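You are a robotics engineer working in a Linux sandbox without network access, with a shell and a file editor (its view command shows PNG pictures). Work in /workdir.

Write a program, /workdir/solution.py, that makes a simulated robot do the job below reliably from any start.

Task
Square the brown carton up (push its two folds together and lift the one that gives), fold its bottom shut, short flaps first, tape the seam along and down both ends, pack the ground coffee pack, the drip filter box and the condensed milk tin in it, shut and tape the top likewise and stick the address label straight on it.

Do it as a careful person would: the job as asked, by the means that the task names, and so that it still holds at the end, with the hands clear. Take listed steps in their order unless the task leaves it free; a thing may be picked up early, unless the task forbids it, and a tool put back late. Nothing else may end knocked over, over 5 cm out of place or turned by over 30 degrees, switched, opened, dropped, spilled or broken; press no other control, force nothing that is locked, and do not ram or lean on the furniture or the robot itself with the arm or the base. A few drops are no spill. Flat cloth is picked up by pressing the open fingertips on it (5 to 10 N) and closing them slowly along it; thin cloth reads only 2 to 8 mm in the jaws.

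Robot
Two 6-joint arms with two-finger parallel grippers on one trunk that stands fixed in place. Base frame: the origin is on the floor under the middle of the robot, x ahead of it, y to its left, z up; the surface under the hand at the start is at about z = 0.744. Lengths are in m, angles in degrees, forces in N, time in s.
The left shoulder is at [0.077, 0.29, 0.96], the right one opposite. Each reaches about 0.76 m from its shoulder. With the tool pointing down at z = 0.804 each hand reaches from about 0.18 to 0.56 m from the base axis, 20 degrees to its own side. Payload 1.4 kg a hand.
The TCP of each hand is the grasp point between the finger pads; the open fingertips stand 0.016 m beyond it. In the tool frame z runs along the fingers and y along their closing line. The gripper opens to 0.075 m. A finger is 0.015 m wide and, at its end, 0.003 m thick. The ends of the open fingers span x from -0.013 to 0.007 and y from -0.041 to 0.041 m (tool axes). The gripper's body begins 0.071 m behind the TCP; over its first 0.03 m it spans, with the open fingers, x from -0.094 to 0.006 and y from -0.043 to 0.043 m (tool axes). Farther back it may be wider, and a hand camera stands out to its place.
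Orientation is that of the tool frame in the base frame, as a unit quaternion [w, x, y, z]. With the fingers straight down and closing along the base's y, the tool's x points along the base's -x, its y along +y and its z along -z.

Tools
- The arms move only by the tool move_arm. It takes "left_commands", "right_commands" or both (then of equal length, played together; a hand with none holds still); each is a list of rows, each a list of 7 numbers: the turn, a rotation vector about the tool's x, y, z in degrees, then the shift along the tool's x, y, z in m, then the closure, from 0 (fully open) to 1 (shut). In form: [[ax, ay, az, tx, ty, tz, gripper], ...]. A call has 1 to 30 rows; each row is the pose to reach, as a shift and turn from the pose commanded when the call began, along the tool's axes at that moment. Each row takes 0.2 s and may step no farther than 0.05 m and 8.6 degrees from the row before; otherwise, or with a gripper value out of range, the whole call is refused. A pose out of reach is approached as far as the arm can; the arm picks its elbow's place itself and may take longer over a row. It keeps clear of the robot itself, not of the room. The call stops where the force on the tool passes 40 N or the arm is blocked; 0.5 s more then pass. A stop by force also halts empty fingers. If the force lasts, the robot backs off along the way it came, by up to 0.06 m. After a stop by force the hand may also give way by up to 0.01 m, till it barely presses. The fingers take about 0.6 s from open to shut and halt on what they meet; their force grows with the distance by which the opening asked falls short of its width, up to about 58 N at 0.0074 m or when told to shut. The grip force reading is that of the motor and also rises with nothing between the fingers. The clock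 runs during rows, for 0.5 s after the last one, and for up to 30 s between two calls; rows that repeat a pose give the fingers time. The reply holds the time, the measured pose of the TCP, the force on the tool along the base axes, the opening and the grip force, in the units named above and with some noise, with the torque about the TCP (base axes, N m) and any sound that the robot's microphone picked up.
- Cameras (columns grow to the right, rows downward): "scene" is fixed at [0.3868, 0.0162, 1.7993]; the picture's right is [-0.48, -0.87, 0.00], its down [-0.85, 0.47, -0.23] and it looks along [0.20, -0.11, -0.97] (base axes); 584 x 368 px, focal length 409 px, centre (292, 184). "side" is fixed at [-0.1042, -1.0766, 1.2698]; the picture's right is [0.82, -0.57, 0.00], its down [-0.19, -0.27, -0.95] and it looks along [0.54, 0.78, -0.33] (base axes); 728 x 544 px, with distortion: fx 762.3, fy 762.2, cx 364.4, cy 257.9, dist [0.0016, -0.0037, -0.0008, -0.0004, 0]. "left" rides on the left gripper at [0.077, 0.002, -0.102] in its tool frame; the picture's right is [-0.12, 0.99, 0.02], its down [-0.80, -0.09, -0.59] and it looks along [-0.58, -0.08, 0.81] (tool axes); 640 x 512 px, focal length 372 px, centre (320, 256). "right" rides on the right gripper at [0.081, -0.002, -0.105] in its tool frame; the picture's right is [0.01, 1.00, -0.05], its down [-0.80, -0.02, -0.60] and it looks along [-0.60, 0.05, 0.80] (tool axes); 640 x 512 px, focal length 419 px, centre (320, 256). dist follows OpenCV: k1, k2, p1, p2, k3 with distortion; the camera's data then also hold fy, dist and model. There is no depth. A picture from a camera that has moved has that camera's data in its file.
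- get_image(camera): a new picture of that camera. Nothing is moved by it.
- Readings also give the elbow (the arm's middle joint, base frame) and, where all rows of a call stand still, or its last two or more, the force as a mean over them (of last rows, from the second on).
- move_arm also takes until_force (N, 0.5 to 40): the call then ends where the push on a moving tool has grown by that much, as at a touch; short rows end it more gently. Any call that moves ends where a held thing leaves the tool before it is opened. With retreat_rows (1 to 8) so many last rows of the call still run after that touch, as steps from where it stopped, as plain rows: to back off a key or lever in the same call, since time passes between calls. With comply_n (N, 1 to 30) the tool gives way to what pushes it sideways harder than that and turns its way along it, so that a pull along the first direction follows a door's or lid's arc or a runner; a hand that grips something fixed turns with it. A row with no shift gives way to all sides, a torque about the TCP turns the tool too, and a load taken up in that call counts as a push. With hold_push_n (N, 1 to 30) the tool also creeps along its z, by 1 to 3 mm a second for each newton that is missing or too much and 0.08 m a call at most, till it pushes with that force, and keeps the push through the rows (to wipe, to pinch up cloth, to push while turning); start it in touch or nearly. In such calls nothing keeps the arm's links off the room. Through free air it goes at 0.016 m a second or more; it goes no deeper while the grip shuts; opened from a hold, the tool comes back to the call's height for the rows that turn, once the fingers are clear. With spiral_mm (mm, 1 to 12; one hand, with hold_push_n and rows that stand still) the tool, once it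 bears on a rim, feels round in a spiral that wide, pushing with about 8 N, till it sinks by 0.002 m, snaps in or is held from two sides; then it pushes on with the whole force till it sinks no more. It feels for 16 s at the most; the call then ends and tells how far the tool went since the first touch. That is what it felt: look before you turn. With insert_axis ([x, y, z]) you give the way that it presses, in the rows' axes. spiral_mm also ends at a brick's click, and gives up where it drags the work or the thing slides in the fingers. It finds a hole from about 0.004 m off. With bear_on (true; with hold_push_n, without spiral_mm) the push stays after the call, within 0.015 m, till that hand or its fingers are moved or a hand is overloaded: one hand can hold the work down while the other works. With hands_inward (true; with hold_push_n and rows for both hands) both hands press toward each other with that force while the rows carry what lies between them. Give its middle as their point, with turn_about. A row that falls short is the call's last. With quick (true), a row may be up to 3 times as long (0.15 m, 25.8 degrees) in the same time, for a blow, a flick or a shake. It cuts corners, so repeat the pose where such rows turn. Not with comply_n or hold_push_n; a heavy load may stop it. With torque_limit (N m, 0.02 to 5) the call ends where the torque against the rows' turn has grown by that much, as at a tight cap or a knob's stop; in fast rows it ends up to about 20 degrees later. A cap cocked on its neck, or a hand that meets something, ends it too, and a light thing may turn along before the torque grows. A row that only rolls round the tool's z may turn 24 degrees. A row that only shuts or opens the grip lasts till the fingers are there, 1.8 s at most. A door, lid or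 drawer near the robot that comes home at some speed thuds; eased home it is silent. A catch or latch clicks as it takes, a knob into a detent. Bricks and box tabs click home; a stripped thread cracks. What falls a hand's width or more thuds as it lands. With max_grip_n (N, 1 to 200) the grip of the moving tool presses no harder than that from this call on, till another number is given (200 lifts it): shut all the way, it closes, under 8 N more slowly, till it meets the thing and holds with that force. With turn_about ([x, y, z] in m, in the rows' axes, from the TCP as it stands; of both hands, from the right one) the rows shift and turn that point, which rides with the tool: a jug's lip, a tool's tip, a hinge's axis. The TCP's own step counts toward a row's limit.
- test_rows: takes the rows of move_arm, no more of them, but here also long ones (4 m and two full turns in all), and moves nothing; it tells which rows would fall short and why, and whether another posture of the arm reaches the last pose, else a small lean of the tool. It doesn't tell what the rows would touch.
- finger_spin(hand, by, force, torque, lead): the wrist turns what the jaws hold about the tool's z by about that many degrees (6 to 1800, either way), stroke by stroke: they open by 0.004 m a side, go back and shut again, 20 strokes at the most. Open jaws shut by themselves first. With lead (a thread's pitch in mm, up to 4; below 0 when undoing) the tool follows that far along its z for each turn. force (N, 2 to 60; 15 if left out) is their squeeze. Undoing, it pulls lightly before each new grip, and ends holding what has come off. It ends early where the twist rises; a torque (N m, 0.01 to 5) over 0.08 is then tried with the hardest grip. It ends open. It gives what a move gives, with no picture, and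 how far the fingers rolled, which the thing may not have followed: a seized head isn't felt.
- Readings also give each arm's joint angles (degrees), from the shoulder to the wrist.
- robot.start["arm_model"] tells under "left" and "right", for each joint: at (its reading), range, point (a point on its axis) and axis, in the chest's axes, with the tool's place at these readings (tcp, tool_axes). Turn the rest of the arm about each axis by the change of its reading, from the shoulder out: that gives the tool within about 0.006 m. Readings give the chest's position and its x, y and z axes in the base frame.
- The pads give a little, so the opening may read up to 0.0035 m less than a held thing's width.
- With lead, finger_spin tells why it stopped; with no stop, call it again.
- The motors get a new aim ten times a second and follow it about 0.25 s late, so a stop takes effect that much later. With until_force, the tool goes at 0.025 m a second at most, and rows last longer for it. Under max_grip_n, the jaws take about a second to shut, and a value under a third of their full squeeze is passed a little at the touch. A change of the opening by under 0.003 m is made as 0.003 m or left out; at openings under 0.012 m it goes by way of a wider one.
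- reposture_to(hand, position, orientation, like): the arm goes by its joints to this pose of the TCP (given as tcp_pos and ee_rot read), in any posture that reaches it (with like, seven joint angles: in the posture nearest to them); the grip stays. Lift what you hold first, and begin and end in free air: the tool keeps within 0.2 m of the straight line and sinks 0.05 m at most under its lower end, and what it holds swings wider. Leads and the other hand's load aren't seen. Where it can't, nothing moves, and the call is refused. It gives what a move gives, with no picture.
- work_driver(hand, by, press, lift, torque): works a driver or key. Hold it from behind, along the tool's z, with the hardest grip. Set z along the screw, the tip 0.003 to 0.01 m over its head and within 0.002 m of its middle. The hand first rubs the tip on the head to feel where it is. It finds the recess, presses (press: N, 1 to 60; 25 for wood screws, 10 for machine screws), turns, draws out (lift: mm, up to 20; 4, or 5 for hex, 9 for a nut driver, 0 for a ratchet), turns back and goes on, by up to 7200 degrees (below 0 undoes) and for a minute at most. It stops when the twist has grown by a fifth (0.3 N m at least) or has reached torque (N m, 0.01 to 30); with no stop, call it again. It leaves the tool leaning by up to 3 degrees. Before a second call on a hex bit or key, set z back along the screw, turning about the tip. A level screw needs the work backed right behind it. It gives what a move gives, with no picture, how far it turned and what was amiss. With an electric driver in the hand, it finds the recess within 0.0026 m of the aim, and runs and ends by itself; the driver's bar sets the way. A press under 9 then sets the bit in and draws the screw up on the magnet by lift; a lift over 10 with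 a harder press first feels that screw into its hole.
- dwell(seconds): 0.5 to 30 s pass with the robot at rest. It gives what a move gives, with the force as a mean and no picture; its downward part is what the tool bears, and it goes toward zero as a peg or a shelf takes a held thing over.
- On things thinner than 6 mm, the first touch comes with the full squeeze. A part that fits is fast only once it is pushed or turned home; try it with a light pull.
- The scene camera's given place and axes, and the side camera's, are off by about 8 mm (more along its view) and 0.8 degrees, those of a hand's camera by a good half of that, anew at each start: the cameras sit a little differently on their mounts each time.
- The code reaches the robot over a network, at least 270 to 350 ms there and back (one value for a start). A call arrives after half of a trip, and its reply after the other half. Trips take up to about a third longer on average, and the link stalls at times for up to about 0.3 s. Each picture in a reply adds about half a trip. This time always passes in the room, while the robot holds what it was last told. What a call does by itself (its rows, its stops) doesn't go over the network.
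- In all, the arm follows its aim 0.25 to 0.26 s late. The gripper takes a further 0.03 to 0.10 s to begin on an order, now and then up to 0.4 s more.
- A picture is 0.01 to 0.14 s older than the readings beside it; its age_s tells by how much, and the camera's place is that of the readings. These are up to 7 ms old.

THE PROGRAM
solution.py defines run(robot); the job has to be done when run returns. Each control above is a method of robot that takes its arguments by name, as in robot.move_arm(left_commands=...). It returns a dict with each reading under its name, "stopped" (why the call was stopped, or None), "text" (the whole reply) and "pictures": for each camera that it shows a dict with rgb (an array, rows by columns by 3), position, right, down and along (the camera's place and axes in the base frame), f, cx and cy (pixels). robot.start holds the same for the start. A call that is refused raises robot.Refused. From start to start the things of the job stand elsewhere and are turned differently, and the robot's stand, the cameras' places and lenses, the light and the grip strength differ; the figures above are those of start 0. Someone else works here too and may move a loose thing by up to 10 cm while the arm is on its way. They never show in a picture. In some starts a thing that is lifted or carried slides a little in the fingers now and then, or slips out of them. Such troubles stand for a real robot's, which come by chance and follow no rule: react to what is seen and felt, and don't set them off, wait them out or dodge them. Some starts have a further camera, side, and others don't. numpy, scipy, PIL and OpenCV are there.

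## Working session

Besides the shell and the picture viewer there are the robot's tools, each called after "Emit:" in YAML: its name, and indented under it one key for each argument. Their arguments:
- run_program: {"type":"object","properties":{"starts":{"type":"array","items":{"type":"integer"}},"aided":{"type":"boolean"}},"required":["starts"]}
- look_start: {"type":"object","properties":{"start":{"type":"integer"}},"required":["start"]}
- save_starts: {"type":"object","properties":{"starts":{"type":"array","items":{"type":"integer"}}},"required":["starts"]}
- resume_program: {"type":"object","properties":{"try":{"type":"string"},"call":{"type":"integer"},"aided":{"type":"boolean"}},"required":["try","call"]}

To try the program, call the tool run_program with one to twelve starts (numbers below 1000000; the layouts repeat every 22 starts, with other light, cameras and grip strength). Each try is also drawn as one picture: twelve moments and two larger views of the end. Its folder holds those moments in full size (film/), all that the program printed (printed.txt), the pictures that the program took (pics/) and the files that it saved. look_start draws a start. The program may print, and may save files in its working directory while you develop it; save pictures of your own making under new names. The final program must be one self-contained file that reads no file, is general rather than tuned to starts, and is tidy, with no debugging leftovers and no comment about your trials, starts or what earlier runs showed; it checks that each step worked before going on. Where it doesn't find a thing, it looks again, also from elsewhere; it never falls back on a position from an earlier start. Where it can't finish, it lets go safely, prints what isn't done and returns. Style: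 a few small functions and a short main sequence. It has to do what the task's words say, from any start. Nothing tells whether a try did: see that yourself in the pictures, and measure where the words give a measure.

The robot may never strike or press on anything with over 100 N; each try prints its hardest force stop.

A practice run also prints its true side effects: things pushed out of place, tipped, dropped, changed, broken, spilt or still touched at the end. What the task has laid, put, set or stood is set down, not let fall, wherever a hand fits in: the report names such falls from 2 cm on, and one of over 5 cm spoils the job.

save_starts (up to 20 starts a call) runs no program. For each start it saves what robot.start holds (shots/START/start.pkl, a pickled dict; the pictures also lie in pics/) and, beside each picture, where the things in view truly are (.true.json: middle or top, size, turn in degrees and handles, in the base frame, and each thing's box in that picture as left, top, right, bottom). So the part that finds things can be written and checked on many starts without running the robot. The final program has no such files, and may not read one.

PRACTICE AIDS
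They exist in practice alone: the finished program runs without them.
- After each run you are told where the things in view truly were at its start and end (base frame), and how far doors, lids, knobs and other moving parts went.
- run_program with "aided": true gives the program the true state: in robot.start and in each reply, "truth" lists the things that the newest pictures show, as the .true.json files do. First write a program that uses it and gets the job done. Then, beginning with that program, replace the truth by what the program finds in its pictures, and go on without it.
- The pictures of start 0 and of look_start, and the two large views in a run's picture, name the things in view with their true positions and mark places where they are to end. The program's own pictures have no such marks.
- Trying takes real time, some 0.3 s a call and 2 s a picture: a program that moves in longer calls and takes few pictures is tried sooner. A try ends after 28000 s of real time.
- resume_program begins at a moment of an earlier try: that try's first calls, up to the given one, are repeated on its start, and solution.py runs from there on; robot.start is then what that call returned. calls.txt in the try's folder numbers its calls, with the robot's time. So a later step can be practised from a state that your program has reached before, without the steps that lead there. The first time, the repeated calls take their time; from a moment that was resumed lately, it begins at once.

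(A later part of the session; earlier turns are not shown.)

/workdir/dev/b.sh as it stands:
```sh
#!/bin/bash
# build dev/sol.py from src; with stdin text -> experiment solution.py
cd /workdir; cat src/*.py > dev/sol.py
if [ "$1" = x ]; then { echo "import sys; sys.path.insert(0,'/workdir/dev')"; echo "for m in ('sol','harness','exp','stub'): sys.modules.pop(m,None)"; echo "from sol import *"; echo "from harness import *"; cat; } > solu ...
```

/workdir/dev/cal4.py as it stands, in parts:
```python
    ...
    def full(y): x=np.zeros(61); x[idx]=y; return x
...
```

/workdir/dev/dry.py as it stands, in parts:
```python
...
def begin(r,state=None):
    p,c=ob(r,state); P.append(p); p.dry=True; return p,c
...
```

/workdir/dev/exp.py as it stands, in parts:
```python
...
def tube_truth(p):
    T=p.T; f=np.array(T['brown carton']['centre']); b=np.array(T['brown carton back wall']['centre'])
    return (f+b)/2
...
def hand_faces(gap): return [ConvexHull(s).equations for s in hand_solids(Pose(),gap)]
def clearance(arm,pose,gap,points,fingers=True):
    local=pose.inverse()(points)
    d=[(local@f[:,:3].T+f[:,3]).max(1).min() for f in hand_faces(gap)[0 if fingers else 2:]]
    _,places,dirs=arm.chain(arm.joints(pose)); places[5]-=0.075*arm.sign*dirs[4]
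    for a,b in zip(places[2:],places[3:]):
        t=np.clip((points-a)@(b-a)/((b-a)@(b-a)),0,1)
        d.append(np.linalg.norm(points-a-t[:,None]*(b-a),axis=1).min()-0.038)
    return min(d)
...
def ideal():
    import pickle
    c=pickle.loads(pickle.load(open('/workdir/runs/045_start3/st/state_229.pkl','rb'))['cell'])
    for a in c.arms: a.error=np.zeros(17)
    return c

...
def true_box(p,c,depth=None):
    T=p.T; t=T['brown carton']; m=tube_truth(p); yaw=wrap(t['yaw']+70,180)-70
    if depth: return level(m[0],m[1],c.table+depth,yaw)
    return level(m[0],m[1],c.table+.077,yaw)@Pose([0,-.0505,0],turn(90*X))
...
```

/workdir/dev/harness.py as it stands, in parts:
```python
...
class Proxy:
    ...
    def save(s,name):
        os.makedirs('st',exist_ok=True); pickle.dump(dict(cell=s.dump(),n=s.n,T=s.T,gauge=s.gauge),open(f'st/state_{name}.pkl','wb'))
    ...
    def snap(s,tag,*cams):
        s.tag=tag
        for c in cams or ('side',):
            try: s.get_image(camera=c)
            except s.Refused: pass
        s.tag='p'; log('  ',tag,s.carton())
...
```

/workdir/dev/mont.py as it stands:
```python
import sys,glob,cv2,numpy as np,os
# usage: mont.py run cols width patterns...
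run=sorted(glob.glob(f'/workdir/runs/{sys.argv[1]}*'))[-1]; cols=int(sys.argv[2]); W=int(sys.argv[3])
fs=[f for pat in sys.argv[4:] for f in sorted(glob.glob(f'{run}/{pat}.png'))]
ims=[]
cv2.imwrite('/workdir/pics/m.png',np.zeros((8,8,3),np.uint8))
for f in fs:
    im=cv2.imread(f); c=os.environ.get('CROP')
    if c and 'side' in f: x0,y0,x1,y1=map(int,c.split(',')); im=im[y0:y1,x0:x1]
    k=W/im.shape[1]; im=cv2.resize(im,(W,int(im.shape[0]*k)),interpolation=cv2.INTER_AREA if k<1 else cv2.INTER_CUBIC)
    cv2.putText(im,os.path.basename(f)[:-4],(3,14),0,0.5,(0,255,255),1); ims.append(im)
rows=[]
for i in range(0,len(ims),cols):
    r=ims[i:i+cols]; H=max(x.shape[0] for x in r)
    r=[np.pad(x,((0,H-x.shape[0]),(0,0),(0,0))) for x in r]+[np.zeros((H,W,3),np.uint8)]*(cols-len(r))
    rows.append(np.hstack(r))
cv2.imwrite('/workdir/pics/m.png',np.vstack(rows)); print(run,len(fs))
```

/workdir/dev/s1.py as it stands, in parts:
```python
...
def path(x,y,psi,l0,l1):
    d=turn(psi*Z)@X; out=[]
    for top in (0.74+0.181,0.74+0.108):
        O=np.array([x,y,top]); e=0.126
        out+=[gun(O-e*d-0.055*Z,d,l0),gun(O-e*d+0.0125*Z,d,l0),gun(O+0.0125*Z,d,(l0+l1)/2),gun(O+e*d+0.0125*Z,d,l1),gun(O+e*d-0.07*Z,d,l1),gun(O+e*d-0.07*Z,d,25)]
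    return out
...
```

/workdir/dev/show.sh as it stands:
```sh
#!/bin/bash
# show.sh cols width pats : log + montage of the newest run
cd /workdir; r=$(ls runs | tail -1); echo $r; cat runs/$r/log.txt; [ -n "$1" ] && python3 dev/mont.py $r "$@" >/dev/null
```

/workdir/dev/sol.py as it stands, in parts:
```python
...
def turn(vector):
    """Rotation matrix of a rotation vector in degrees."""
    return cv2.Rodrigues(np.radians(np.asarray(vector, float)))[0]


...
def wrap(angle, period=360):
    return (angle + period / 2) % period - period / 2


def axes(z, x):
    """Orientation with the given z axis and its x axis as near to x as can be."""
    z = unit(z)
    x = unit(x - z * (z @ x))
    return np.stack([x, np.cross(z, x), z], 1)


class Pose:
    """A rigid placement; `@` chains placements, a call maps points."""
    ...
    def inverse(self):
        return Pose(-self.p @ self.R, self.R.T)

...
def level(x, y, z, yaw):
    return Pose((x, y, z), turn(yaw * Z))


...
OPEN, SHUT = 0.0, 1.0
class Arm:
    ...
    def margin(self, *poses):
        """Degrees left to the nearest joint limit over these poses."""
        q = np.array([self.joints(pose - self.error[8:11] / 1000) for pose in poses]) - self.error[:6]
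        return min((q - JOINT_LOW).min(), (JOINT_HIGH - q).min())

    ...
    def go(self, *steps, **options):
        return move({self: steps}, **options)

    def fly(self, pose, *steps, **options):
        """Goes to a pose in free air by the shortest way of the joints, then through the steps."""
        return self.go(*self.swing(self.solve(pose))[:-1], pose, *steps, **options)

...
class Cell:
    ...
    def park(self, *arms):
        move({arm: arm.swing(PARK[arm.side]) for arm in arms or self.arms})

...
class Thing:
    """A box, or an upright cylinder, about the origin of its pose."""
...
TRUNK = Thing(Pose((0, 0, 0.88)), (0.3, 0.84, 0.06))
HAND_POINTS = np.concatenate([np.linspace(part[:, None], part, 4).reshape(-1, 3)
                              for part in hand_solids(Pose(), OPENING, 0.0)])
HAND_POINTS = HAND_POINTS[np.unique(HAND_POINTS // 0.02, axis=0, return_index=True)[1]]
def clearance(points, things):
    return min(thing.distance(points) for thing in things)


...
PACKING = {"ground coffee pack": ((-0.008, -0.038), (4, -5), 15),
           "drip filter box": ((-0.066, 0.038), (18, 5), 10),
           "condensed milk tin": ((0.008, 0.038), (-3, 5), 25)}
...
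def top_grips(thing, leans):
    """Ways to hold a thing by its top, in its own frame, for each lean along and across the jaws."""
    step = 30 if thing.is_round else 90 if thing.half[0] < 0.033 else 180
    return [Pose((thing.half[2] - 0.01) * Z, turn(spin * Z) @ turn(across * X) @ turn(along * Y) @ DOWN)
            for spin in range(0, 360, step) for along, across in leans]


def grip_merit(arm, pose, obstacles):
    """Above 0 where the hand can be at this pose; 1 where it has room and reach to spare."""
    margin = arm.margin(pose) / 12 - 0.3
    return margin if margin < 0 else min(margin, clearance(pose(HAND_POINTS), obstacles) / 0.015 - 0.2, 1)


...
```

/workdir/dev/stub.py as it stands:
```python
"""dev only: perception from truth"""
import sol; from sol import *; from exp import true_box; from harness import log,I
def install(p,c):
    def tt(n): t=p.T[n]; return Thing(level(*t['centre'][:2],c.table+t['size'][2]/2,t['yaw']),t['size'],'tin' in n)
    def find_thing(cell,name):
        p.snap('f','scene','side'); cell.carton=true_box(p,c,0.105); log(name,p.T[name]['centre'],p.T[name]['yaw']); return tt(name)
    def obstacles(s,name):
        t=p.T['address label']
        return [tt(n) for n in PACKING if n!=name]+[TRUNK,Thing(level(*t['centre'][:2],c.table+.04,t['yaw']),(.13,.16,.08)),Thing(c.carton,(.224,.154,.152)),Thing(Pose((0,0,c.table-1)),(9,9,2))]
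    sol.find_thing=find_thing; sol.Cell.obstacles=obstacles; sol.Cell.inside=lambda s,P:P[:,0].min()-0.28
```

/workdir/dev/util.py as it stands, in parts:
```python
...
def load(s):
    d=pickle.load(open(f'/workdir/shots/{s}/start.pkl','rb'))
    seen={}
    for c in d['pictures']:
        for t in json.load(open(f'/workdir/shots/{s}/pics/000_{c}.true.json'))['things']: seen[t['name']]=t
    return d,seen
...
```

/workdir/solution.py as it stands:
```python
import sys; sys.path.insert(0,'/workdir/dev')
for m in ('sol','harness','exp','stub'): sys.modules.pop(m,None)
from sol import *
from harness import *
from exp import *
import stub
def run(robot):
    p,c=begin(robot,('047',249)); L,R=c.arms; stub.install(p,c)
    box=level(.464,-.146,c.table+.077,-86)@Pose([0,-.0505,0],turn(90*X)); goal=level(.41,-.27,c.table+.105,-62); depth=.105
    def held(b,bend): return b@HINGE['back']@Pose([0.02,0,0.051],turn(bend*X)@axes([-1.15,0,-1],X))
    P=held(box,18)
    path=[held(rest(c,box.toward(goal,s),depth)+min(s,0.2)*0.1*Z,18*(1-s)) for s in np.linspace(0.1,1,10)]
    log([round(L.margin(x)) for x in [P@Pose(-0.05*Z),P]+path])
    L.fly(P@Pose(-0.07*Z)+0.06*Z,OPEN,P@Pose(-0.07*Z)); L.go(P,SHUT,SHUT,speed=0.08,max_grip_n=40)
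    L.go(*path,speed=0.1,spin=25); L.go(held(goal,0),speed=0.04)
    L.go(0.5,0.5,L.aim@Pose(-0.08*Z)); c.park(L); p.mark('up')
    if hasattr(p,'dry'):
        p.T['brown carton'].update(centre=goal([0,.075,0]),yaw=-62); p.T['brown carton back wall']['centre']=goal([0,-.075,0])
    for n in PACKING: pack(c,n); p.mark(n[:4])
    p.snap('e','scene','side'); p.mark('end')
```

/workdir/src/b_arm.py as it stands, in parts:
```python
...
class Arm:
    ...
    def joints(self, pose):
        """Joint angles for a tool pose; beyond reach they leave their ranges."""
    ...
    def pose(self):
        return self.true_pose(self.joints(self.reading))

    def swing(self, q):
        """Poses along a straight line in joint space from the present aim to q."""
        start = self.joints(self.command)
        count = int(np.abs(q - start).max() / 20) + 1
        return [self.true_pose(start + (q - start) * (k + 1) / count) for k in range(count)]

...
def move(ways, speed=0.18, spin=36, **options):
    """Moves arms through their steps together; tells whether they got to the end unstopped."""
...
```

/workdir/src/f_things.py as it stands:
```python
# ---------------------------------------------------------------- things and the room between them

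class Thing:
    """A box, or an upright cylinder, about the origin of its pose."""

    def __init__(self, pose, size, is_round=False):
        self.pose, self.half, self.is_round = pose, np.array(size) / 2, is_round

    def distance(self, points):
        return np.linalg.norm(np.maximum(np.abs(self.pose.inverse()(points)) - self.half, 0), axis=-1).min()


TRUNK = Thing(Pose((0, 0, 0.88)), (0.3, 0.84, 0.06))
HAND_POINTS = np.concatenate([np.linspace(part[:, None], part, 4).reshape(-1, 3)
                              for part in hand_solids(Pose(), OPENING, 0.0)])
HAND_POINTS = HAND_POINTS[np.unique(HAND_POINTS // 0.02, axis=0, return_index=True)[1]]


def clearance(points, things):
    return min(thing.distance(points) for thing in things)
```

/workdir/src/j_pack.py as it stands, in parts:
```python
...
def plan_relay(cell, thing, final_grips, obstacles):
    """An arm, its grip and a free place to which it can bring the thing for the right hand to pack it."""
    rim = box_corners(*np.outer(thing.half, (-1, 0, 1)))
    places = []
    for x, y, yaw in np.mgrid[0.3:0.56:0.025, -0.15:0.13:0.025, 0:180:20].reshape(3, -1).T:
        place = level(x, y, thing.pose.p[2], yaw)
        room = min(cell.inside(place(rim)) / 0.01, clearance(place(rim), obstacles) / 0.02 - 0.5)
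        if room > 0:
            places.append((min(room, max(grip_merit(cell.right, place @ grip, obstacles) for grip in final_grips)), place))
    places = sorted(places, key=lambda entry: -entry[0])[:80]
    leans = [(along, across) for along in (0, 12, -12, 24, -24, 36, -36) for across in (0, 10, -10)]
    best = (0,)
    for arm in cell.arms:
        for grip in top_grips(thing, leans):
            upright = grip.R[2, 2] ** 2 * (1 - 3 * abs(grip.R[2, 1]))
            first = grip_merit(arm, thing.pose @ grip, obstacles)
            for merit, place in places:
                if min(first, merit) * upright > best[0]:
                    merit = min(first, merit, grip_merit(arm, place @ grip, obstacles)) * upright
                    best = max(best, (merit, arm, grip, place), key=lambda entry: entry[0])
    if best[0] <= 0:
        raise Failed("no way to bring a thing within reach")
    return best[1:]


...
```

```bash
cd /workdir && python3 - <<'E'
s=open('src/f_things.py').read()
s=s.replace('''        return np.linalg.norm(np.maximum(np.abs(self.pose.inverse()(points)) - self.half, 0), axis=-1).min()
''','''        off = np.abs(self.pose.inverse()(points))
        if self.is_round:
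            off = np.c_[np.hypot(off[:, 0], off[:, 1]), 0 * off[:, 1], off[:, 2]]
        return np.linalg.norm(np.maximum(off - self.half, 0), axis=1).min()
''')
open('src/f_things.py','w').write(s)
s=open('dev/exp.py').read()
s=s.replace("m=tube_truth(p); yaw=wrap(t['yaw']+70,180)-70","yaw=wrap(t['yaw']+70,180)-70; m=level(*t['centre'],yaw)([0,0.075*(0 if not depth else 1 if depth>.15 else -1),0])")
open('dev/exp.py','w').write(s)
E
dev/b.sh; time python3 dev/dry.py; sed -n 8,22p /tmp/dry/log.txt
```

```text
MARK up 255
   f [476,-235,850 yaw -62 tilt 180 old] 
ground coffee pack [0.311, 0.262, 0.77] -73.0Traceback (most recent call last):
  File "/workdir/dev/dry.py", line 28, in <module>
    g['run'](Fake()); print('dry ok',P[0].n)
    ~~~~~~~~^^^^^^^^
  File "/workdir/solution.py", line 19, in run
    for n in PACKING: pack(c,n); p.mark(n[:4])
                      ~~~~^^^^^
  File "/workdir/dev/sol.py", line 697, in pack
    relay(cell, thing, grips, obstacles, force)
    ~~~~~^^^^^^^^^^^^^^^^^^^^^^^^^^^^^^^^^^^^^^
  File "/workdir/dev/sol.py", line 655, in relay
    arm, grip, place = plan_relay(cell, thing, final_grips, obstacles)
                       ~~~~~~~~~~^^^^^^^^^^^^^^^^^^^^^^^^^^^^^^^^^^^^^
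  File "/workdir/dev/sol.py", line 650, in plan_relay
    raise Failed("no way to bring a thing within reach")
sol.Failed: no way to bring a thing within reach

real	0m1.036s
user	0m1.085s
sys	0m0.080s
```

```bash
cd /workdir && cat > /tmp/a.py <<'E'
import sys; sys.path.insert(0,'/workdir/dev')
from sol import *; from exp import *; from util import load
np.set_printoptions(precision=3,suppress=True,linewidth=200)
c=ideal(); L,R=c.arms
for s in range(22):
    d,T=load(s); th={}
    for n in PACKING:
        if n in T: t=T[n]; th[n]=Thing(level(*t['centre'],t['yaw']),t['size'],'tin' in n); tz=t['foot_top_z'][0]
    t=T['address label']; base=[TRUNK,Thing(level(*t['centre'][:2],tz+.04,t['yaw'])@Pose([0,.025,0]),(.12,.12,.08)),Thing(Pose((0,0,tz-1)),(9,9,2))]
    out=[]
    for n in list(th):
        x=th.pop(n); ob=base+list(th.values())
        leans=[(a,b) for a in (0,12,-12,24,-24,36,-36) for b in (0,10,-10)]
        b=max((round(grip_merit(a,x.pose@g,ob),1),round(-g.R[2,2],2),a.side[0],round(a.margin(x.pose@g)),round(1000*clearance((x.pose@g)(HAND_POINTS),ob))) for a in c.arms for g in top_grips(x,leans))
        out.append(f"{n[:4]} {x.pose.p[0]:.2f},{x.pose.p[1]:.2f} "+','.join(map(str,b)))
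    print(s,' | '.join(out),'lab',t['centre'][:2],t['yaw'])
E
python3 /tmp/a.py
```

```text
Traceback (most recent call last):
  File "/tmp/a.py", line 14, in <module>
    b=max((round(grip_merit(a,x.pose@g,ob),1),round(-g.R[2,2],2),a.side[0],round(a.margin(x.pose@g)),round(1000*clearance((x.pose@g)(HAND_POINTS),ob))) for a in c.arms for g in top_grips(x,leans))
  File "/tmp/a.py", line 14, in <genexpr>
    b=max((round(grip_merit(a,x.pose@g,ob),1),round(-g.R[2,2],2),a.side[0],round(a.margin(x.pose@g)),round(1000*clearance((x.pose@g)(HAND_POINTS),ob))) for a in c.arms for g in top_grips(x,leans))
                                                                                                                ~~~~~~~~~^^^^^^^^^^^^^^^^^^^^^^^^^^^^
TypeError: clearance() missing 2 required positional arguments: 'gap' and 'points'
```

```bash
cd /workdir && sed -i 's/^def clearance(arm,pose/def clear0(arm,pose/' dev/exp.py && python3 /tmp/a.py
```

```text
0 grou 0.53,0.16 0.9,1.0,l,22,16 | drip 0.42,0.09 1.0,1.0,r,16,40 | cond 0.55,0.27 1,1.0,l,26,29 lab [0.696, -0.044] -95.0
1 grou 0.43,0.09 0.9,1.0,l,38,16 | drip 0.54,0.18 1,1.0,l,21,42 | cond 0.51,0.03 1,1.0,l,18,28 lab [0.682, 0.113] -126.0
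2 grou 0.34,0.25 1,1.0,l,44,19 | drip 0.44,0.11 1,1.0,l,37,47 | cond 0.49,0.27 1,1.0,l,39,31 lab [0.594, 0.145] -108.0
3 grou 0.31,0.26 0.3,1.0,l,12,7 | drip 0.31,0.13 1,1.0,r,22,44 | cond 0.38,0.29 1,1.0,l,50,30 lab [0.615, 0.224] -56.0
4 grou 0.31,0.16 0.7,1.0,l,56,14 | drip 0.45,0.07 1,1.0,l,33,40 | cond 0.53,0.27 1,1.0,l,30,35 lab [0.578, 0.123] -92.0
5 grou 0.43,-0.04 1,1.0,r,27,18 | drip 0.60,0.04 1,0.81,l,33,26 | cond 0.50,0.08 1,1.0,l,24,28 lab [0.707, -0.139] -133.0
6 grou 0.39,0.26 1.0,1.0,l,51,18 | drip 0.43,0.12 1,1.0,l,35,43 | cond 0.49,0.22 1,1.0,l,37,25 lab [0.583, 0.144] -93.0
7 grou 0.48,0.10 0.9,1.0,l,30,16 | drip 0.53,0.20 1,1.0,l,25,40 | cond 0.62,0.03 1,0.81,l,24,35 lab [0.677, 0.175] -96.0
8 grou 0.45,0.18 1,1.0,l,42,19 | drip 0.46,0.00 1,1.0,r,22,44 | cond 0.57,0.23 1,1.0,l,18,36 lab [0.608, 0.057] -123.0
9 grou 0.40,0.11 0.7,1.0,l,46,13 | drip 0.52,0.24 1,1.0,l,28,38 | cond 0.65,0.29 1,0.9,l,24,26 lab [0.629, 0.093] -80.0
10 grou 0.29,0.34 0.8,1.0,l,34,14 | drip 0.36,0.19 1,1.0,l,52,36 | cond 0.41,0.40 1,1.0,l,48,28 lab [0.564, 0.277] -87.0
11 grou 0.49,0.18 1,1.0,l,29,19 | drip 0.48,0.06 1,1.0,l,26,47 | cond 0.46,0.31 1,1.0,l,45,30 lab [0.68, 0.145] -82.0
12 grou 0.60,0.09 0.4,0.9,l,34,10 | drip 0.51,0.01 1,0.98,l,26,20 | cond 0.43,0.05 1,1.0,r,21,35 lab [0.653, -0.032] -117.0
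13 grou 0.36,-0.03 0.6,1.0,r,46,12 | drip 0.64,0.05 1,0.8,l,21,29 | cond 0.46,0.06 1,1.0,l,34,32 lab [0.618, -0.157] -129.0
14 grou 0.47,0.11 1.0,1.0,l,36,18 | drip 0.56,0.04 1.0,0.96,l,15,39 | cond 0.58,0.23 1,1.0,l,19,34 lab [0.71, 0.072] -97.0
15 grou 0.43,0.17 1,1.0,l,41,18 | drip 0.50,0.35 1,1.0,l,30,43 | cond 0.55,0.24 1,1.0,l,24,34 lab [0.677, 0.185] -93.0
16 grou 0.42,0.28 0.9,1.0,l,39,16 | drip 0.52,0.22 1,1.0,l,24,40 | cond 0.46,0.08 1,1.0,l,34,36 lab [0.669, 0.129] -115.0
17 grou 0.38,0.14 0.6,1.0,l,50,12 | drip 0.53,0.08 1,0.98,l,33,24 | cond 0.47,0.26 1,1.0,l,42,34 lab [0.639, 0.089] -97.0
18 grou 0.48,0.26 0.8,1.0,l,37,15 | drip 0.46,0.13 1,1.0,l,36,38 | cond 0.60,0.23 1,0.98,l,32,21 lab [0.674, 0.119] -95.0
19 grou 0.39,0.26 0.6,1.0,l,52,12 | drip 0.51,0.20 1,1.0,l,28,20 | cond 0.36,0.11 1,1.0,r,24,30 lab [0.634, 0.203] -118.0
20 grou 0.29,0.21 0.8,1.0,l,40,14 | drip 0.41,0.20 1,1.0,l,45,42 | cond 0.40,0.40 1,1.0,l,47,34 lab [0.594, 0.256] -80.0
21 grou 0.40,0.22 0.8,1.0,l,36,15 | drip 0.53,0.17 1,1.0,l,18,28 | cond 0.49,0.33 1,1.0,l,39,32 lab [0.641, 0.156] -86.0
```

```bash
cd /workdir && sed -i 's/rim = box_corners(\*np.outer(thing.half, (-1, 0, 1)))/rim = box_corners((-1, 0, 1), (-1, 0, 1), (0,)) * thing.half/' src/j_pack.py && sed -i 's/c.table-1)/c.table-1.012)/' dev/stub.py && dev/b.sh; time python3 dev/dry.py; sed -n 10,19p /tmp/dry/log.txt
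```

```text
dry ok 329
ground coffee pack [0.311, 0.262, 0.77] -73.0
#258 l 311,262,886 d=0,0,0/0 F=0,0,0 g=75
#259 l 311,262,776 d=0,0,0/0 F=0,0,0 g=75
#260 l 311,262,776 d=0,0,0/0 F=0,0,0 g=75
#261 l 311,262,776 d=0,0,0/0 F=0,0,0 g=0
#262 l 311,262,896 d=0,0,0/0 F=0,0,0 g=75
#263 l 240,295,1089 d=0,0,0/0 F=0,0,0 g=75
   f [476,-235,850 yaw -62 tilt 180 old] 
ground coffee pack [0.311, 0.262, 0.77] -73.0
#266 l 311,262,886 d=0,0,0/0 F=0,0,0 g=75
real	0m8.324s
user	0m8.207s
sys	0m0.108s
```

Emit:
resume_program:
  try: "047_start3"
  call: 249
  aided: true

```text
start 3: the program ran to its end; ended at 725 s after 88 calls; force stops 2, the hardest at 42 N; side effects: parcel phin broken; picture: runs/048_start3/film.png
truly, at the start (base frame, m): brown carton middle [0.365, -0.091, 0.751], turned -83.0 degrees; ground coffee pack middle [0.311, 0.262, 0.77], turned -73.0 degrees; brown carton inside top [0.32, -0.096, 0.827], turned -83.0 degrees; drip filter box middle [0.309, 0.133, 0.784], turned -24.0 degrees; condensed milk tin middle [0.382, 0.287, 0.777], turned -39.0 degrees; address label middle [0.615, 0.224, 0.824], turned -56.0 degrees; brown carton left bottom flap middle [0.276, -0.066, 0.757], turned to 0.0 degrees (shut 90.0, open 0.0); brown carton front bottom flap middle [0.276, -0.102, 0.751], turned to 0.0 degrees (shut 90.0, open 0.0); brown carton left wall middle [0.36, -0.056, 0.757], turned to 2.0 degrees (shut 90.0, open 0.0); brown carton left top flap middle [0.445, -0.046, 0.757], turned to 0.0 degrees (shut 90.0, open 0.0); brown carton back bottom flap middle [0.295, -0.251, 0.76], turned to 0.0 degrees (shut 90.0, open 0.0); brown carton front top flap middle [0.453, -0.08, 0.751], turned to 0.0 degrees (shut 90.0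, open 0.0); brown carton back wall middle [0.383, -0.24, 0.76], turned to 178.0 degrees (shut 90.0, open 0.0); brown carton right bottom flap middle [0.303, -0.285, 0.753], turned to -0.0 degrees (shut 90.0, open 0.0); brown carton right wall middle [0.387, -0.275, 0.753], turned to 2.0 degrees (shut 90.0, open 0.0); brown carton back top flap middle [0.471, -0.229, 0.76], turned to 0.0 degrees (shut 90.0, open 0.0)
truly, at the end (base frame, m): brown carton middle [0.509, -0.227, 0.801], turned -61.0 degrees; ground coffee pack middle [0.441, -0.013, 0.778], turned 62.0 degrees; brown carton inside top [0.442, -0.265, 0.757], turned -61.0 degrees; drip filter box middle [0.439, -0.178, 0.791], turned -64.0 degrees; condensed milk tin middle [0.332, -0.041, 0.776], turned -2.0 degrees; address label middle [0.615, 0.224, 0.824], turned -56.0 degrees; brown carton back top flap middle [0.375, -0.303, 0.89], turned to 0.6 degrees (shut 90.0, open 0.0); brown carton left top flap middle [0.386, -0.167, 0.886], turned to -1.5 degrees (shut 90.0, open 0.0); brown carton back wall middle [0.375, -0.303, 0.801], turned to 90.0 degrees (shut 90.0, open 0.0); brown carton right top flap middle [0.497, -0.362, 0.886], turned to 0.0 degrees (shut 90.0, open 0.0); brown carton front top flap middle [0.509, -0.227, 0.89], turned to -1.1 degrees (shut 90.0, open 0.0); brown carton left wall middle [0.387, -0.168, 0.801], turned to 90.0 degrees (shut 90.0, open 0.0); brown carton back bottom flap middle [0.408, -0.284, 0.751], turned to 90.2 degrees (shut 90.0, open 0.0); brown carton right wall middle [0.497, -0.363, 0.801], turned to 90.0 degrees (shut 90.0, open 0.0); brown carton left bottom flap middle [0.405, -0.201, 0.754], turned to 89.8 degrees (shut 90.0, open 0.0); brown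 carton right bottom flap middle [0.478, -0.329, 0.754], turned to 89.9 degrees (shut 90.0, open 0.0)
truly, parts that move: brown carton left bottom flap turns from 90 (shut) to 0 (open) degrees: 0 at the start, 0 to 89.9 on the way, 89.8 at the end; brown carton front bottom flap turns from 90 (shut) to 0 (open) degrees: 0 at the start, 0 to 90.3 on the way, 90.2 at the end; brown carton left wall turns from 90 (shut) to 0 (open) degrees: 2 at the start, 2 to 90.1 on the way, 90 at the end; brown carton left top flap turns from 90 (shut) to 0 (open) degrees: 0 at the start, -3.2 to 2.1 on the way, -1.5 at the end; brown carton back bottom flap turns from 90 (shut) to 0 (open) degrees: 0 at the start, 0 to 90.3 on the way, 90.2 at the end; brown carton front top flap turns from 90 (shut) to 0 (open) degrees: 0 at the start, -13.5 to 3.3 on the way, -1.1 at the end; brown carton back wall turns from 90 (shut) to 0 (open) degrees: 178 at the start, 89.9 to 178 on the way, 90 at the end; brown carton right bottom flap turns from 90 (shut) to 0 (open) degrees: -0 at the start, -0 to 90 on the way, 89.9 at the end
```

```bash
cd /workdir && dev/show.sh 4 400 '*_scene' '*e_side' | cut -c1-100 | grep -v 'g=75$'
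```

```text
048_start3
[19, 22, 38, 52, 63, 71, 72, 63, 55, 47, 39, 31]
#251 l 364,-135,911 d=2,0,14/3 F=-1,0,2 g=3
#252 l 471,-216,924 d=4,1,3/2 F=-5,7,-3 g=3
#253 l 468,-215,898 d=0,2,-3/1 F=6,-8,2 g=3
#254 l 439,-164,949 d=1,0,-4/1 F=4,-5,1 g=38
#255 l 244,293,1088 d=3,-2,0/1 F=0,0,2 g=38
MARK up 255
   f [474,-234,801 yaw -62 tilt 90] bbf=90 lbf=90 lw=90 rbf=90
ground coffee pack [0.311, 0.262, 0.77] -73.0
#259 l 314,261,798 d=2,-1,22/1 F=1,0,-2 g=75 stopped in row 8 (left hand): the force on the tool pas
#263 l 308,263,776 d=-8,2,0/2 F=-1,1,2 g=35
#264 l 314,261,873 d=-2,1,-3/1 F=1,1,-4 g=35
#265 l 359,25,886 d=-4,-1,-5/2 F=-4,4,-3 g=35
#266 l 345,-50,872 d=-5,0,-5/2 F=-3,5,-2 g=35
#267 l 344,-52,776 d=-6,-2,0/1 F=0,2,2 g=35
   f [474,-234,801 yaw -62 tilt 90] bbf=90 lbf=90 ltf=1 lw=90 rbf=90
ground coffee pack [0.346, -0.043, 0.778] 62.0
#276 r 347,-40,777 d=3,11,12/3 F=-2,0,1 g=0
MARK grou 278
   f [474,-234,801 yaw -62 tilt 90] bbf=90 lbf=90 ltf=1 lw=90 rbf=90
drip filter box [0.487, 0.308, 0.784] 1.0
#285 l 487,309,804 d=-6,0,-7/1 F=0,1,1 g=50
#286 l 494,309,902 d=2,0,-8/1 F=-7,0,-2 g=50
#287 l 323,-50,903 d=-2,0,-3/1 F=-4,5,-2 g=50
#288 l 318,-47,805 d=-7,3,-2/2 F=0,0,4 g=50
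   f [474,-234,801 yaw -62 tilt 90] bbf=90 lbf=90 ltf=1 lw=90 rbf=90
drip filter box [0.312, -0.045, 0.784] 0.0
#297 r 313,-43,807 d=1,11,12/3 F=2,2,3 g=50
#298 r 309,-51,1022 d=-2,3,7/3 F=4,2,0 g=50
#299 r 401,-249,964 d=-7,5,9/3 F=-4,0,-1 g=50
#300 r 403,-194,889 d=-7,6,9/2 F=-1,0,1 g=50
#301 r 411,-198,880 d=-5,7,7/2 F=-6,1,-1 g=50
#302 r 407,-186,824 d=-3,7,11/2 F=-1,0,2 g=50
#303 r 409,-186,860 d=-1,7,5/3 F=1,0,-2 g=59
#304 r 405,-252,995 d=-3,2,0/3 F=1,0,0 g=59
#305 r 204,-352,1108 d=-9,3,-2/4 F=0,1,2 g=59
MARK drip 305
   f [489,-227,801 yaw -59 tilt 90] bbf=90 lbf=90 ltf=1 lw=90 rbf=90
condensed milk tin [0.393, 0.29, 0.777] -40.0
#312 l 394,290,790 d=-5,4,-3/2 F=-1,0,1 g=56 stopped in row 1 (left hand): the held thing left the t
#313 l 397,290,888 d=3,-1,-2/1 F=1,0,-4 g=56
#314 l 327,-50,890 d=2,0,-2/1 F=-4,5,-2 g=56
#315 l 325,-49,793 d=0,1,1/1 F=-1,0,-1 g=56
   f [489,-227,801 yaw -59 tilt 90] bbf=90 lbf=90 ltf=1 lw=90 rbf=90
condensed milk tin [0.335, -0.05, 0.777] 0.0
#323 r 332,-62,802 d=-3,-7,28/3 F=0,-1,6 g=75 stopped in row 2 (right hand): the force on the tool p
#326 r 329,-58,799 d=-8,-13,11/4 F=2,-2,28 g=74
#327 r 338,-45,849 d=0,-1,-157/9 F=1,1,0 g=36 stopped in row 4 (right hand): the held thing left the
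#328 r 427,-264,945 d=-5,-2,3/1 F=-1,0,2 g=0
#329 r 452,-256,869 d=-6,-2,2/1 F=0,0,2 g=0
#330 r 461,-254,866 d=-2,-2,0/0 F=-4,-2,0 g=0
#331 r 459,-254,865 d=-1,-1,-2/0 F=4,0,1 g=0
#332 r 495,-243,819 d=34,10,20/9 F=0,5,26 g=0
#333 r 461,-253,839 d=0,0,-4/1 F=0,-1,-2 g=10
#334 r 439,-262,979 d=7,2,-3/2 F=1,1,-1 g=10
#335 r 216,-356,1111 d=2,-1,1/1 F=0,1,1 g=10
MARK cond 335
   e [509,-227,801 yaw -61 tilt 90] bbf=90 ftf=-1 lbf=90 ltf=-2 lw=90 rbf=90
MARK end 337
```

View /workdir/pics/m.png

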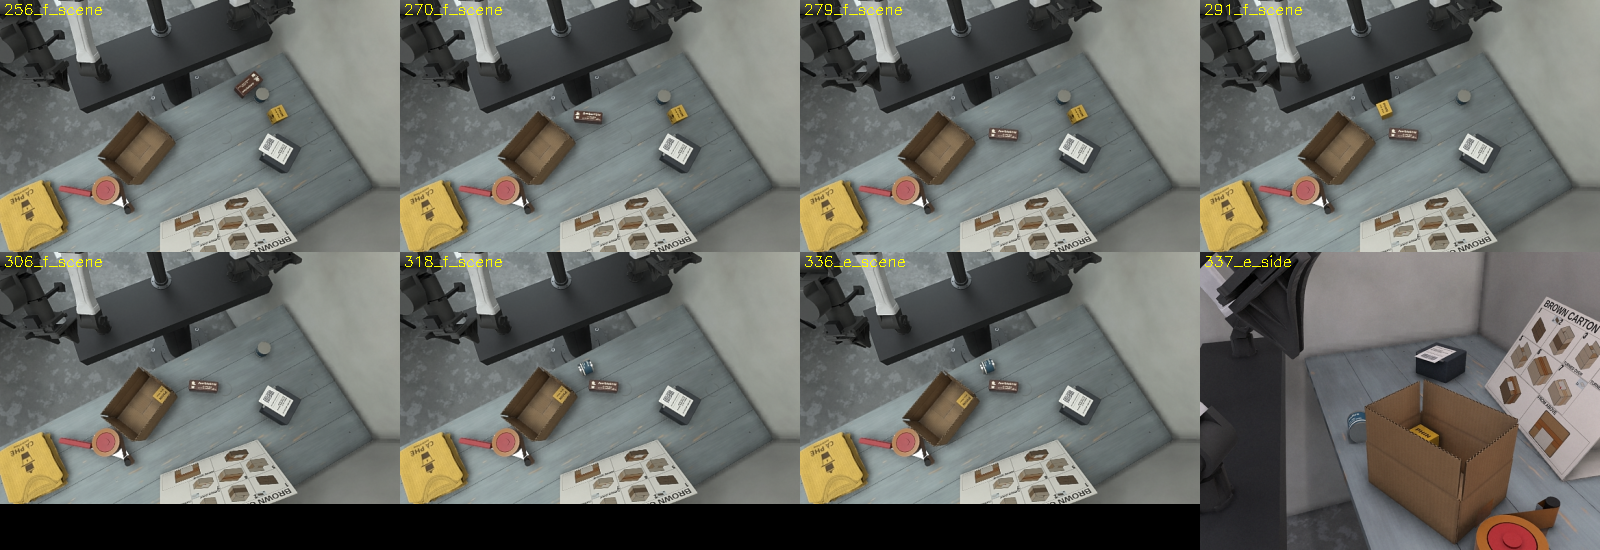

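```bash
cd /workdir && grep -E '^#(259|26[0-3]|27[2-6]|30[89]|31[0-6]) ' runs/048_start3/log.txt
dev/b.sh x <<'E'
from exp import *
def run(robot):
    p,c=begin(robot,('048',305)); L,R=c.arms
    P=np.array([.393,.29,.78]); cam=np.array([.40,0.02,.86]); Rc=axes(P-cam,np.cross(P-cam,Z))
    for f in (1,-1):
        V=Pose(cam,Rc@turn([0,0,90-90*f]))@R.mount.inverse(); log(R.margin(V),V.p)
    V=Pose([.36,0.1,.93],axes([0.2,.95,-1.0],X)); V=Pose([.38,0.08,.82],axes([0,.25,-1],-Y)); R.fly(V+.15*Z,V)
    import pickle
    A=pickle.loads(pickle.load(open('/workdir/runs/048_start3/st/state_311.pkl','rb'))['cell']).left.aim; log(A.R)
    L.fly(A+.11*Z,OPEN); L.go(A,speed=.08); p.snap('a','left','right'); log(p.T['condensed milk tin'])
    L.go(SHUT,SHUT,max_grip_n=25); p.snap('a','left','right'); log(p.T['condensed milk tin'])
    L.go(A+.05*Z,speed=.1); p.snap('a','left','right'); log(p.T['condensed milk tin'])
E
python3 dev/dry.py
```

```text
#259 l 314,261,798 d=2,-1,22/1 F=1,0,-2 g=75 stopped in row 8 (left hand): the force on the tool passed its limit at 40 N (the readings
#260 l 323,262,781 d=12,0,7/3 F=2,0,3 g=75
#261 l 293,263,772 d=-9,2,-1/2 F=3,0,-2 g=75
#262 l 309,262,775 d=-7,2,-1/1 F=-3,0,1 g=75
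#263 l 308,263,776 d=-8,2,0/2 F=-1,1,2 g=35
#272 r 342,-38,902 d=-4,5,15/2 F=0,0,1 g=75
#273 r 348,-33,790 d=2,10,14/2 F=-1,-1,1 g=75
#274 r 349,-32,790 d=2,11,14/3 F=-2,-1,1 g=75
#275 r 346,-40,777 d=2,12,12/3 F=1,0,1 g=75
#276 r 347,-40,777 d=3,11,12/3 F=-2,0,1 g=0
#308 l 385,289,900 d=-8,-1,-4/2 F=-4,1,0 g=75
#309 l 384,300,793 d=-10,10,0/4 F=0,0,1 g=75
#310 l 385,295,791 d=-8,5,-2/2 F=-1,1,2 g=75
#311 l 393,290,790 d=-7,4,-4/2 F=-3,1,1 g=75
#312 l 394,290,790 d=-5,4,-3/2 F=-1,0,1 g=56 stopped in row 1 (left hand): the held thing left the tool; the commanded pose is now the 
#313 l 397,290,888 d=3,-1,-2/1 F=1,0,-4 g=56
#314 l 327,-50,890 d=2,0,-2/1 F=-4,5,-2 g=56
#315 l 325,-49,793 d=0,1,1/1 F=-1,0,-1 g=56
#316 l 328,-52,908 d=4,-3,-3/1 F=0,-1,-2 g=75
LIMIT call 306 right rows [ 8 20] of 25 joint [2 3]
dry ok 316
```

```bash
cd /workdir && dev/b.sh x <<'E'
from exp import *
def run(robot):
    p,c=begin(robot); L,R=c.arms; rng=np.random.default_rng(1); c.park(); D=[]
    q0={L:np.array([22,5,100,60,90,0.]),R:np.array([0,5,100,60,90,0.])}
    seq=[np.full(6,x)*[.5,.5,.5,1,1,1] for x in (-10,0,0,-1,-2,-3,-4,-6,-10,-9,-8,-7,-6,-4,0)]+[rng.uniform(-1,1,6)*[12,12,15,22,45,80] for _ in range(22)]
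    for i,d in enumerate(seq):
        before={a:a.joints(a.reading) for a in c.arms}
        move({a:a.swing(q0[a]+d) for a in c.arms},**({} if i<28 else dict(speed=.06,spin=20)))
        for a in c.arms: D.append(np.r_[a.sign,before[a],a.joints(a.command),a.joints(a.reading)])
    np.save('fr.npy',D)
E
python3 dev/dry.py 2>&1 | tail -1
```

```text
KeyError: 'left_ee_rot'
```

Emit:
run_program:
  starts: [3,0,18]

```text
start 3: the program ran to its end; ended at 98 s after 39 calls; force stops 0; side effects: none; picture: runs/049_start3/film.png
truly, at the start (base frame, m): brown carton middle [0.365, -0.091, 0.751], turned -83.0 degrees; ground coffee pack middle [0.311, 0.262, 0.77], turned -73.0 degrees; brown carton inside top [0.32, -0.096, 0.827], turned -83.0 degrees; drip filter box middle [0.309, 0.133, 0.784], turned -24.0 degrees; condensed milk tin middle [0.382, 0.287, 0.777], turned -39.0 degrees; address label middle [0.615, 0.224, 0.824], turned -56.0 degrees; brown carton left bottom flap middle [0.276, -0.066, 0.757], turned to 0.0 degrees (shut 90.0, open 0.0); brown carton front bottom flap middle [0.276, -0.102, 0.751], turned to 0.0 degrees (shut 90.0, open 0.0); brown carton left wall middle [0.36, -0.056, 0.757], turned to 2.0 degrees (shut 90.0, open 0.0); brown carton left top flap middle [0.445, -0.046, 0.757], turned to 0.0 degrees (shut 90.0, open 0.0); brown carton back bottom flap middle [0.295, -0.251, 0.76], turned to 0.0 degrees (shut 90.0, open 0.0); brown carton front top flap middle [0.453, -0.08, 0.751], turned to 0.0 degrees (shut 90.0, open 0.0); brown carton back wall middle [0.383, -0.24, 0.76], turned to 178.0 degrees (shut 90.0, open 0.0); brown carton right bottom flap middle [0.303, -0.285, 0.753], turned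 to -0.0 degrees (shut 90.0, open 0.0); brown carton right wall middle [0.387, -0.275, 0.753], turned to 2.0 degrees (shut 90.0, open 0.0); brown carton back top flap middle [0.471, -0.229, 0.76], turned to 0.0 degrees (shut 90.0, open 0.0)
truly, at the end (base frame, m): brown carton middle [0.365, -0.091, 0.751], turned -83.0 degrees; ground coffee pack middle [0.311, 0.262, 0.77], turned -73.0 degrees; brown carton inside top [0.32, -0.096, 0.827], turned -83.0 degrees; drip filter box middle [0.309, 0.133, 0.784], turned -24.0 degrees; condensed milk tin middle [0.382, 0.287, 0.777], turned -39.0 degrees; address label middle [0.615, 0.224, 0.824], turned -56.0 degrees; brown carton back wall middle [0.383, -0.24, 0.76], turned to 178.0 degrees (shut 90.0, open 0.0); brown carton right wall middle [0.387, -0.275, 0.753], turned to 2.0 degrees (shut 90.0, open 0.0); brown carton back top flap middle [0.471, -0.229, 0.76], turned to 0.0 degrees (shut 90.0, open 0.0); brown carton right top flap middle [0.471, -0.264, 0.753], turned to -0.0 degrees (shut 90.0, open 0.0); brown carton right bottom flap middle [0.303, -0.285, 0.753], turned to -0.0 degrees (shut 90.0, open 0.0); brown carton back bottom flap middle [0.295, -0.251, 0.76], turned to 0.0 degrees (shut 90.0, open 0.0); red tape gun middle [0.5, -0.447, 0.778], turned -33.0 degrees; label feeder middle [0.636, 0.239, 0.786], turned -56.0 degrees; brown carton left top flap middle [0.445, -0.046, 0.757], turned to 0.0 degrees (shut 90.0, open 0.0); brown carton left wall middle [0.36, -0.056, 0.757], turned to 2.0 degrees (shut 90.0, open 0.0)
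truly, parts that move: brown carton left bottom flap turns from 90 (shut) to 0 (open) degrees: 0 at the start, 0 to 0 on the way, 0 at the end; brown carton front bottom flap turns from 90 (shut) to 0 (open) degrees: 0 at the start, 0 to 0 on the way, 0 at the end; brown carton left wall turns from 90 (shut) to 0 (open) degrees: 2 at the start, 2 to 2 on the way, 2 at the end; brown carton left top flap turns from 90 (shut) to 0 (open) degrees: 0 at the start, 0 to 0 on the way, 0 at the end; brown carton back bottom flap turns from 90 (shut) to 0 (open) degrees: 0 at the start, 0 to 0 on the way, 0 at the end; brown carton front top flap turns from 90 (shut) to 0 (open) degrees: 0 at the start, 0 to 0 on the way, 0 at the end; brown carton back wall turns from 90 (shut) to 0 (open) degrees: 178 at the start, 178 to 178 on the way, 178 at the end; brown carton right bottom flap turns from 90 (shut) to 0 (open) degrees: -0 at the start, -0 to -0 on the way, -0 at the end

start 0: the program ran to its end; ended at 98 s after 39 calls; force stops 0; side effects: none; picture: runs/049_start0/film.png
truly, at the start (base frame, m): brown carton middle [0.49, -0.149, 0.745], turned -63.0 degrees; ground coffee pack middle [0.527, 0.162, 0.765], turned -74.0 degrees; brown carton inside top [0.451, -0.17, 0.822], turned -63.0 degrees; drip filter box middle [0.418, 0.088, 0.777], turned 64.0 degrees; condensed milk tin middle [0.551, 0.265, 0.771], turned 113.0 degrees; address label middle [0.696, -0.044, 0.819], turned -95.0 degrees; brown carton left bottom flap middle [0.399, -0.157, 0.752], turned to 0.0 degrees (shut 90.0, open 0.0); brown carton front bottom flap middle [0.411, -0.19, 0.745], turned to 0.0 degrees (shut 90.0, open 0.0); brown carton left wall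 middle [0.474, -0.118, 0.752], turned to 2.0 degrees (shut 90.0, open 0.0); brown carton back bottom flap middle [0.479, -0.323, 0.754], turned to 0.0 degrees (shut 90.0, open 0.0); brown carton left top flap middle [0.55, -0.08, 0.752], turned to 0.0 degrees (shut 90.0, open 0.0); brown carton front top flap middle [0.569, -0.109, 0.745], turned to 0.0 degrees (shut 90.0, open 0.0); brown carton right bottom flap middle [0.499, -0.353, 0.748], turned to -0.0 degrees (shut 90.0, open 0.0); brown carton back wall middle [0.559, -0.283, 0.754], turned to 178.0 degrees (shut 90.0, open 0.0); brown carton right wall middle [0.575, -0.314, 0.748], turned to 2.0 degrees (shut 90.0, open 0.0); brown carton back top flap middle [0.638, -0.242, 0.754], turned to 0.0 degrees (shut 90.0, open 0.0)
truly, at the end (base frame, m): brown carton middle [0.49, -0.149, 0.745], turned -63.0 degrees; ground coffee pack middle [0.527, 0.162, 0.765], turned -74.0 degrees; brown carton inside top [0.451, -0.17, 0.822], turned -63.0 degrees; drip filter box middle [0.418, 0.088, 0.777], turned 64.0 degrees; condensed milk tin middle [0.551, 0.265, 0.771], turned 113.0 degrees; address label middle [0.696, -0.044, 0.819], turned -95.0 degrees; brown carton back bottom flap middle [0.479, -0.323, 0.754], turned to 0.0 degrees (shut 90.0, open 0.0); brown carton right bottom flap middle [0.499, -0.353, 0.748], turned to -0.0 degrees (shut 90.0, open 0.0); brown carton front bottom flap middle [0.411, -0.19, 0.745], turned to 0.0 degrees (shut 90.0, open 0.0); brown carton back wall middle [0.559, -0.283, 0.754], turned to 178.0 degrees (shut 90.0, open 0.0); brown carton left bottom flap middle [0.399, -0.157, 0.752], turned to 0.0 degrees (shut 90.0, open 0.0); brown carton right wall middle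 [0.575, -0.314, 0.748], turned to 2.0 degrees (shut 90.0, open 0.0); brown carton left wall middle [0.474, -0.118, 0.752], turned to 2.0 degrees (shut 90.0, open 0.0); brown carton back top flap middle [0.638, -0.242, 0.754], turned to 0.0 degrees (shut 90.0, open 0.0); brown carton right top flap middle [0.65, -0.275, 0.748], turned to -0.0 degrees (shut 90.0, open 0.0); red tape gun middle [0.541, -0.551, 0.773], turned 39.0 degrees
truly, parts that move: brown carton left bottom flap turns from 90 (shut) to 0 (open) degrees: 0 at the start, 0 to 0 on the way, 0 at the end; brown carton front bottom flap turns from 90 (shut) to 0 (open) degrees: 0 at the start, 0 to 0 on the way, 0 at the end; brown carton left wall turns from 90 (shut) to 0 (open) degrees: 2 at the start, 2 to 2 on the way, 2 at the end; brown carton back bottom flap turns from 90 (shut) to 0 (open) degrees: 0 at the start, 0 to 0 on the way, 0 at the end; brown carton left top flap turns from 90 (shut) to 0 (open) degrees: 0 at the start, 0 to 0 on the way, 0 at the end; brown carton front top flap turns from 90 (shut) to 0 (open) degrees: 0 at the start, 0 to 0 on the way, 0 at the end; brown carton right bottom flap turns from 90 (shut) to 0 (open) degrees: -0 at the start, -0 to -0 on the way, -0 at the end; brown carton back wall turns from 90 (shut) to 0 (open) degrees: 178 at the start, 178 to 178 on the way, 178 at the end

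start 18: the program ran to its end; ended at 98 s after 39 calls; force stops 0; side effects: none; picture: runs/049_start18/film.png
truly, at the start (base frame, m): brown carton middle [0.459, -0.114, 0.733], turned -81.0 degrees; ground coffee pack middle [0.484, 0.262, 0.752], turned 146.0 degrees; brown carton inside top [0.415, -0.121, 0.809], turned -81.0 degrees; drip filter box middle [0.456, 0.131, 0.763], turned -86.0 degrees; condensed milk tin middle [0.604, 0.228, 0.758], turned -127.0 degrees; address label middle [0.674, 0.119, 0.806], turned -95.0 degrees; brown carton left bottom flap middle [0.37, -0.092, 0.739], turned to 0.0 degrees (shut 90.0, open 0.0); brown carton front bottom flap middle [0.371, -0.128, 0.733], turned to 0.0 degrees (shut 90.0, open 0.0); brown carton left wall middle [0.454, -0.079, 0.739], turned to 2.0 degrees (shut 90.0, open 0.0); brown carton back bottom flap middle [0.394, -0.276, 0.742], turned to 0.0 degrees (shut 90.0, open 0.0); brown carton right bottom flap middle [0.403, -0.31, 0.735], turned to -0.0 degrees (shut 90.0, open 0.0); brown carton back wall middle [0.482, -0.262, 0.742], turned to 178.0 degrees (shut 90.0, open 0.0); brown carton left top flap middle [0.538, -0.067, 0.739], turned to 0.0 degrees (shut 90.0, open 0.0); brown carton front top flap middle [0.547, -0.101, 0.733], turned to 0.0 degrees (shut 90.0, open 0.0); brown carton right wall middle [0.487, -0.297, 0.735], turned to 2.0 degrees (shut 90.0, open 0.0); brown carton back top flap middle [0.569, -0.249, 0.742], turned to 0.0 degrees (shut 90.0, open 0.0)
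truly, at the end (base frame, m): brown carton middle [0.459, -0.114, 0.733], turned -81.0 degrees; ground coffee pack middle [0.484, 0.262, 0.752], turned 146.0 degrees; brown carton inside top [0.415, -0.121, 0.809], turned -81.0 degrees; drip filter box middle [0.456, 0.131, 0.763], turned -86.0 degrees; condensed milk tin middle [0.604, 0.228, 0.758], turned -127.0 degrees; address label middle [0.674, 0.119, 0.806], turned -95.0 degrees; brown carton back bottom flap middle [0.394, -0.276, 0.742], turned to 0.0 degrees (shut 90.0, open 0.0); brown carton right bottom flap middle [0.403, -0.31, 0.735], turned to -0.0 degrees (shut 90.0, open 0.0); brown carton back wall middle [0.482, -0.262, 0.742], turned to 178.0 degrees (shut 90.0, open 0.0); brown carton right wall middle [0.487, -0.297, 0.735], turned to 2.0 degrees (shut 90.0, open 0.0); brown carton back top flap middle [0.569, -0.249, 0.742], turned to 0.0 degrees (shut 90.0, open 0.0); brown carton right top flap middle [0.571, -0.284, 0.735], turned to -0.0 degrees (shut 90.0, open 0.0); red tape gun middle [0.5, -0.519, 0.76], turned 40.0 degrees; brown carton front bottom flap middle [0.371, -0.128, 0.733], turned to 0.0 degrees (shut 90.0, open 0.0); brown carton left bottom flap middle [0.37, -0.092, 0.739], turned to 0.0 degrees (shut 90.0, open 0.0); brown carton left wall middle [0.454, -0.079, 0.739], turned to 2.0 degrees (shut 90.0, open 0.0)
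truly, parts that move: brown carton left bottom flap turns from 90 (shut) to 0 (open) degrees: 0 at the start, 0 to 0 on the way, 0 at the end; brown carton front bottom flap turns from 90 (shut) to 0 (open) degrees: 0 at the start, 0 to 0 on the way, 0 at the end; brown carton left wall turns from 90 (shut) to 0 (open) degrees: 2 at the start, 2 to 2 on the way, 2 at the end; brown carton back bottom flap turns from 90 (shut) to 0 (open) degrees: 0 at the start, 0 to 0 on the way, 0 at the end; brown carton right bottom flap turns from 90 (shut) to 0 (open) degrees: -0 at the start, -0 to -0 on the way, -0 at the end; brown carton back wall turns from 90 (shut) to 0 (open) degrees: 178 at the start, 178 to 178 on the way, 178 at the end; brown carton left top flap turns from 90 (shut) to 0 (open) degrees: 0 at the start, 0 to 0 on the way, 0 at the end; brown carton front top flap turns from 90 (shut) to 0 (open) degrees: 0 at the start, 0 to 0 on the way, 0 at the end
```

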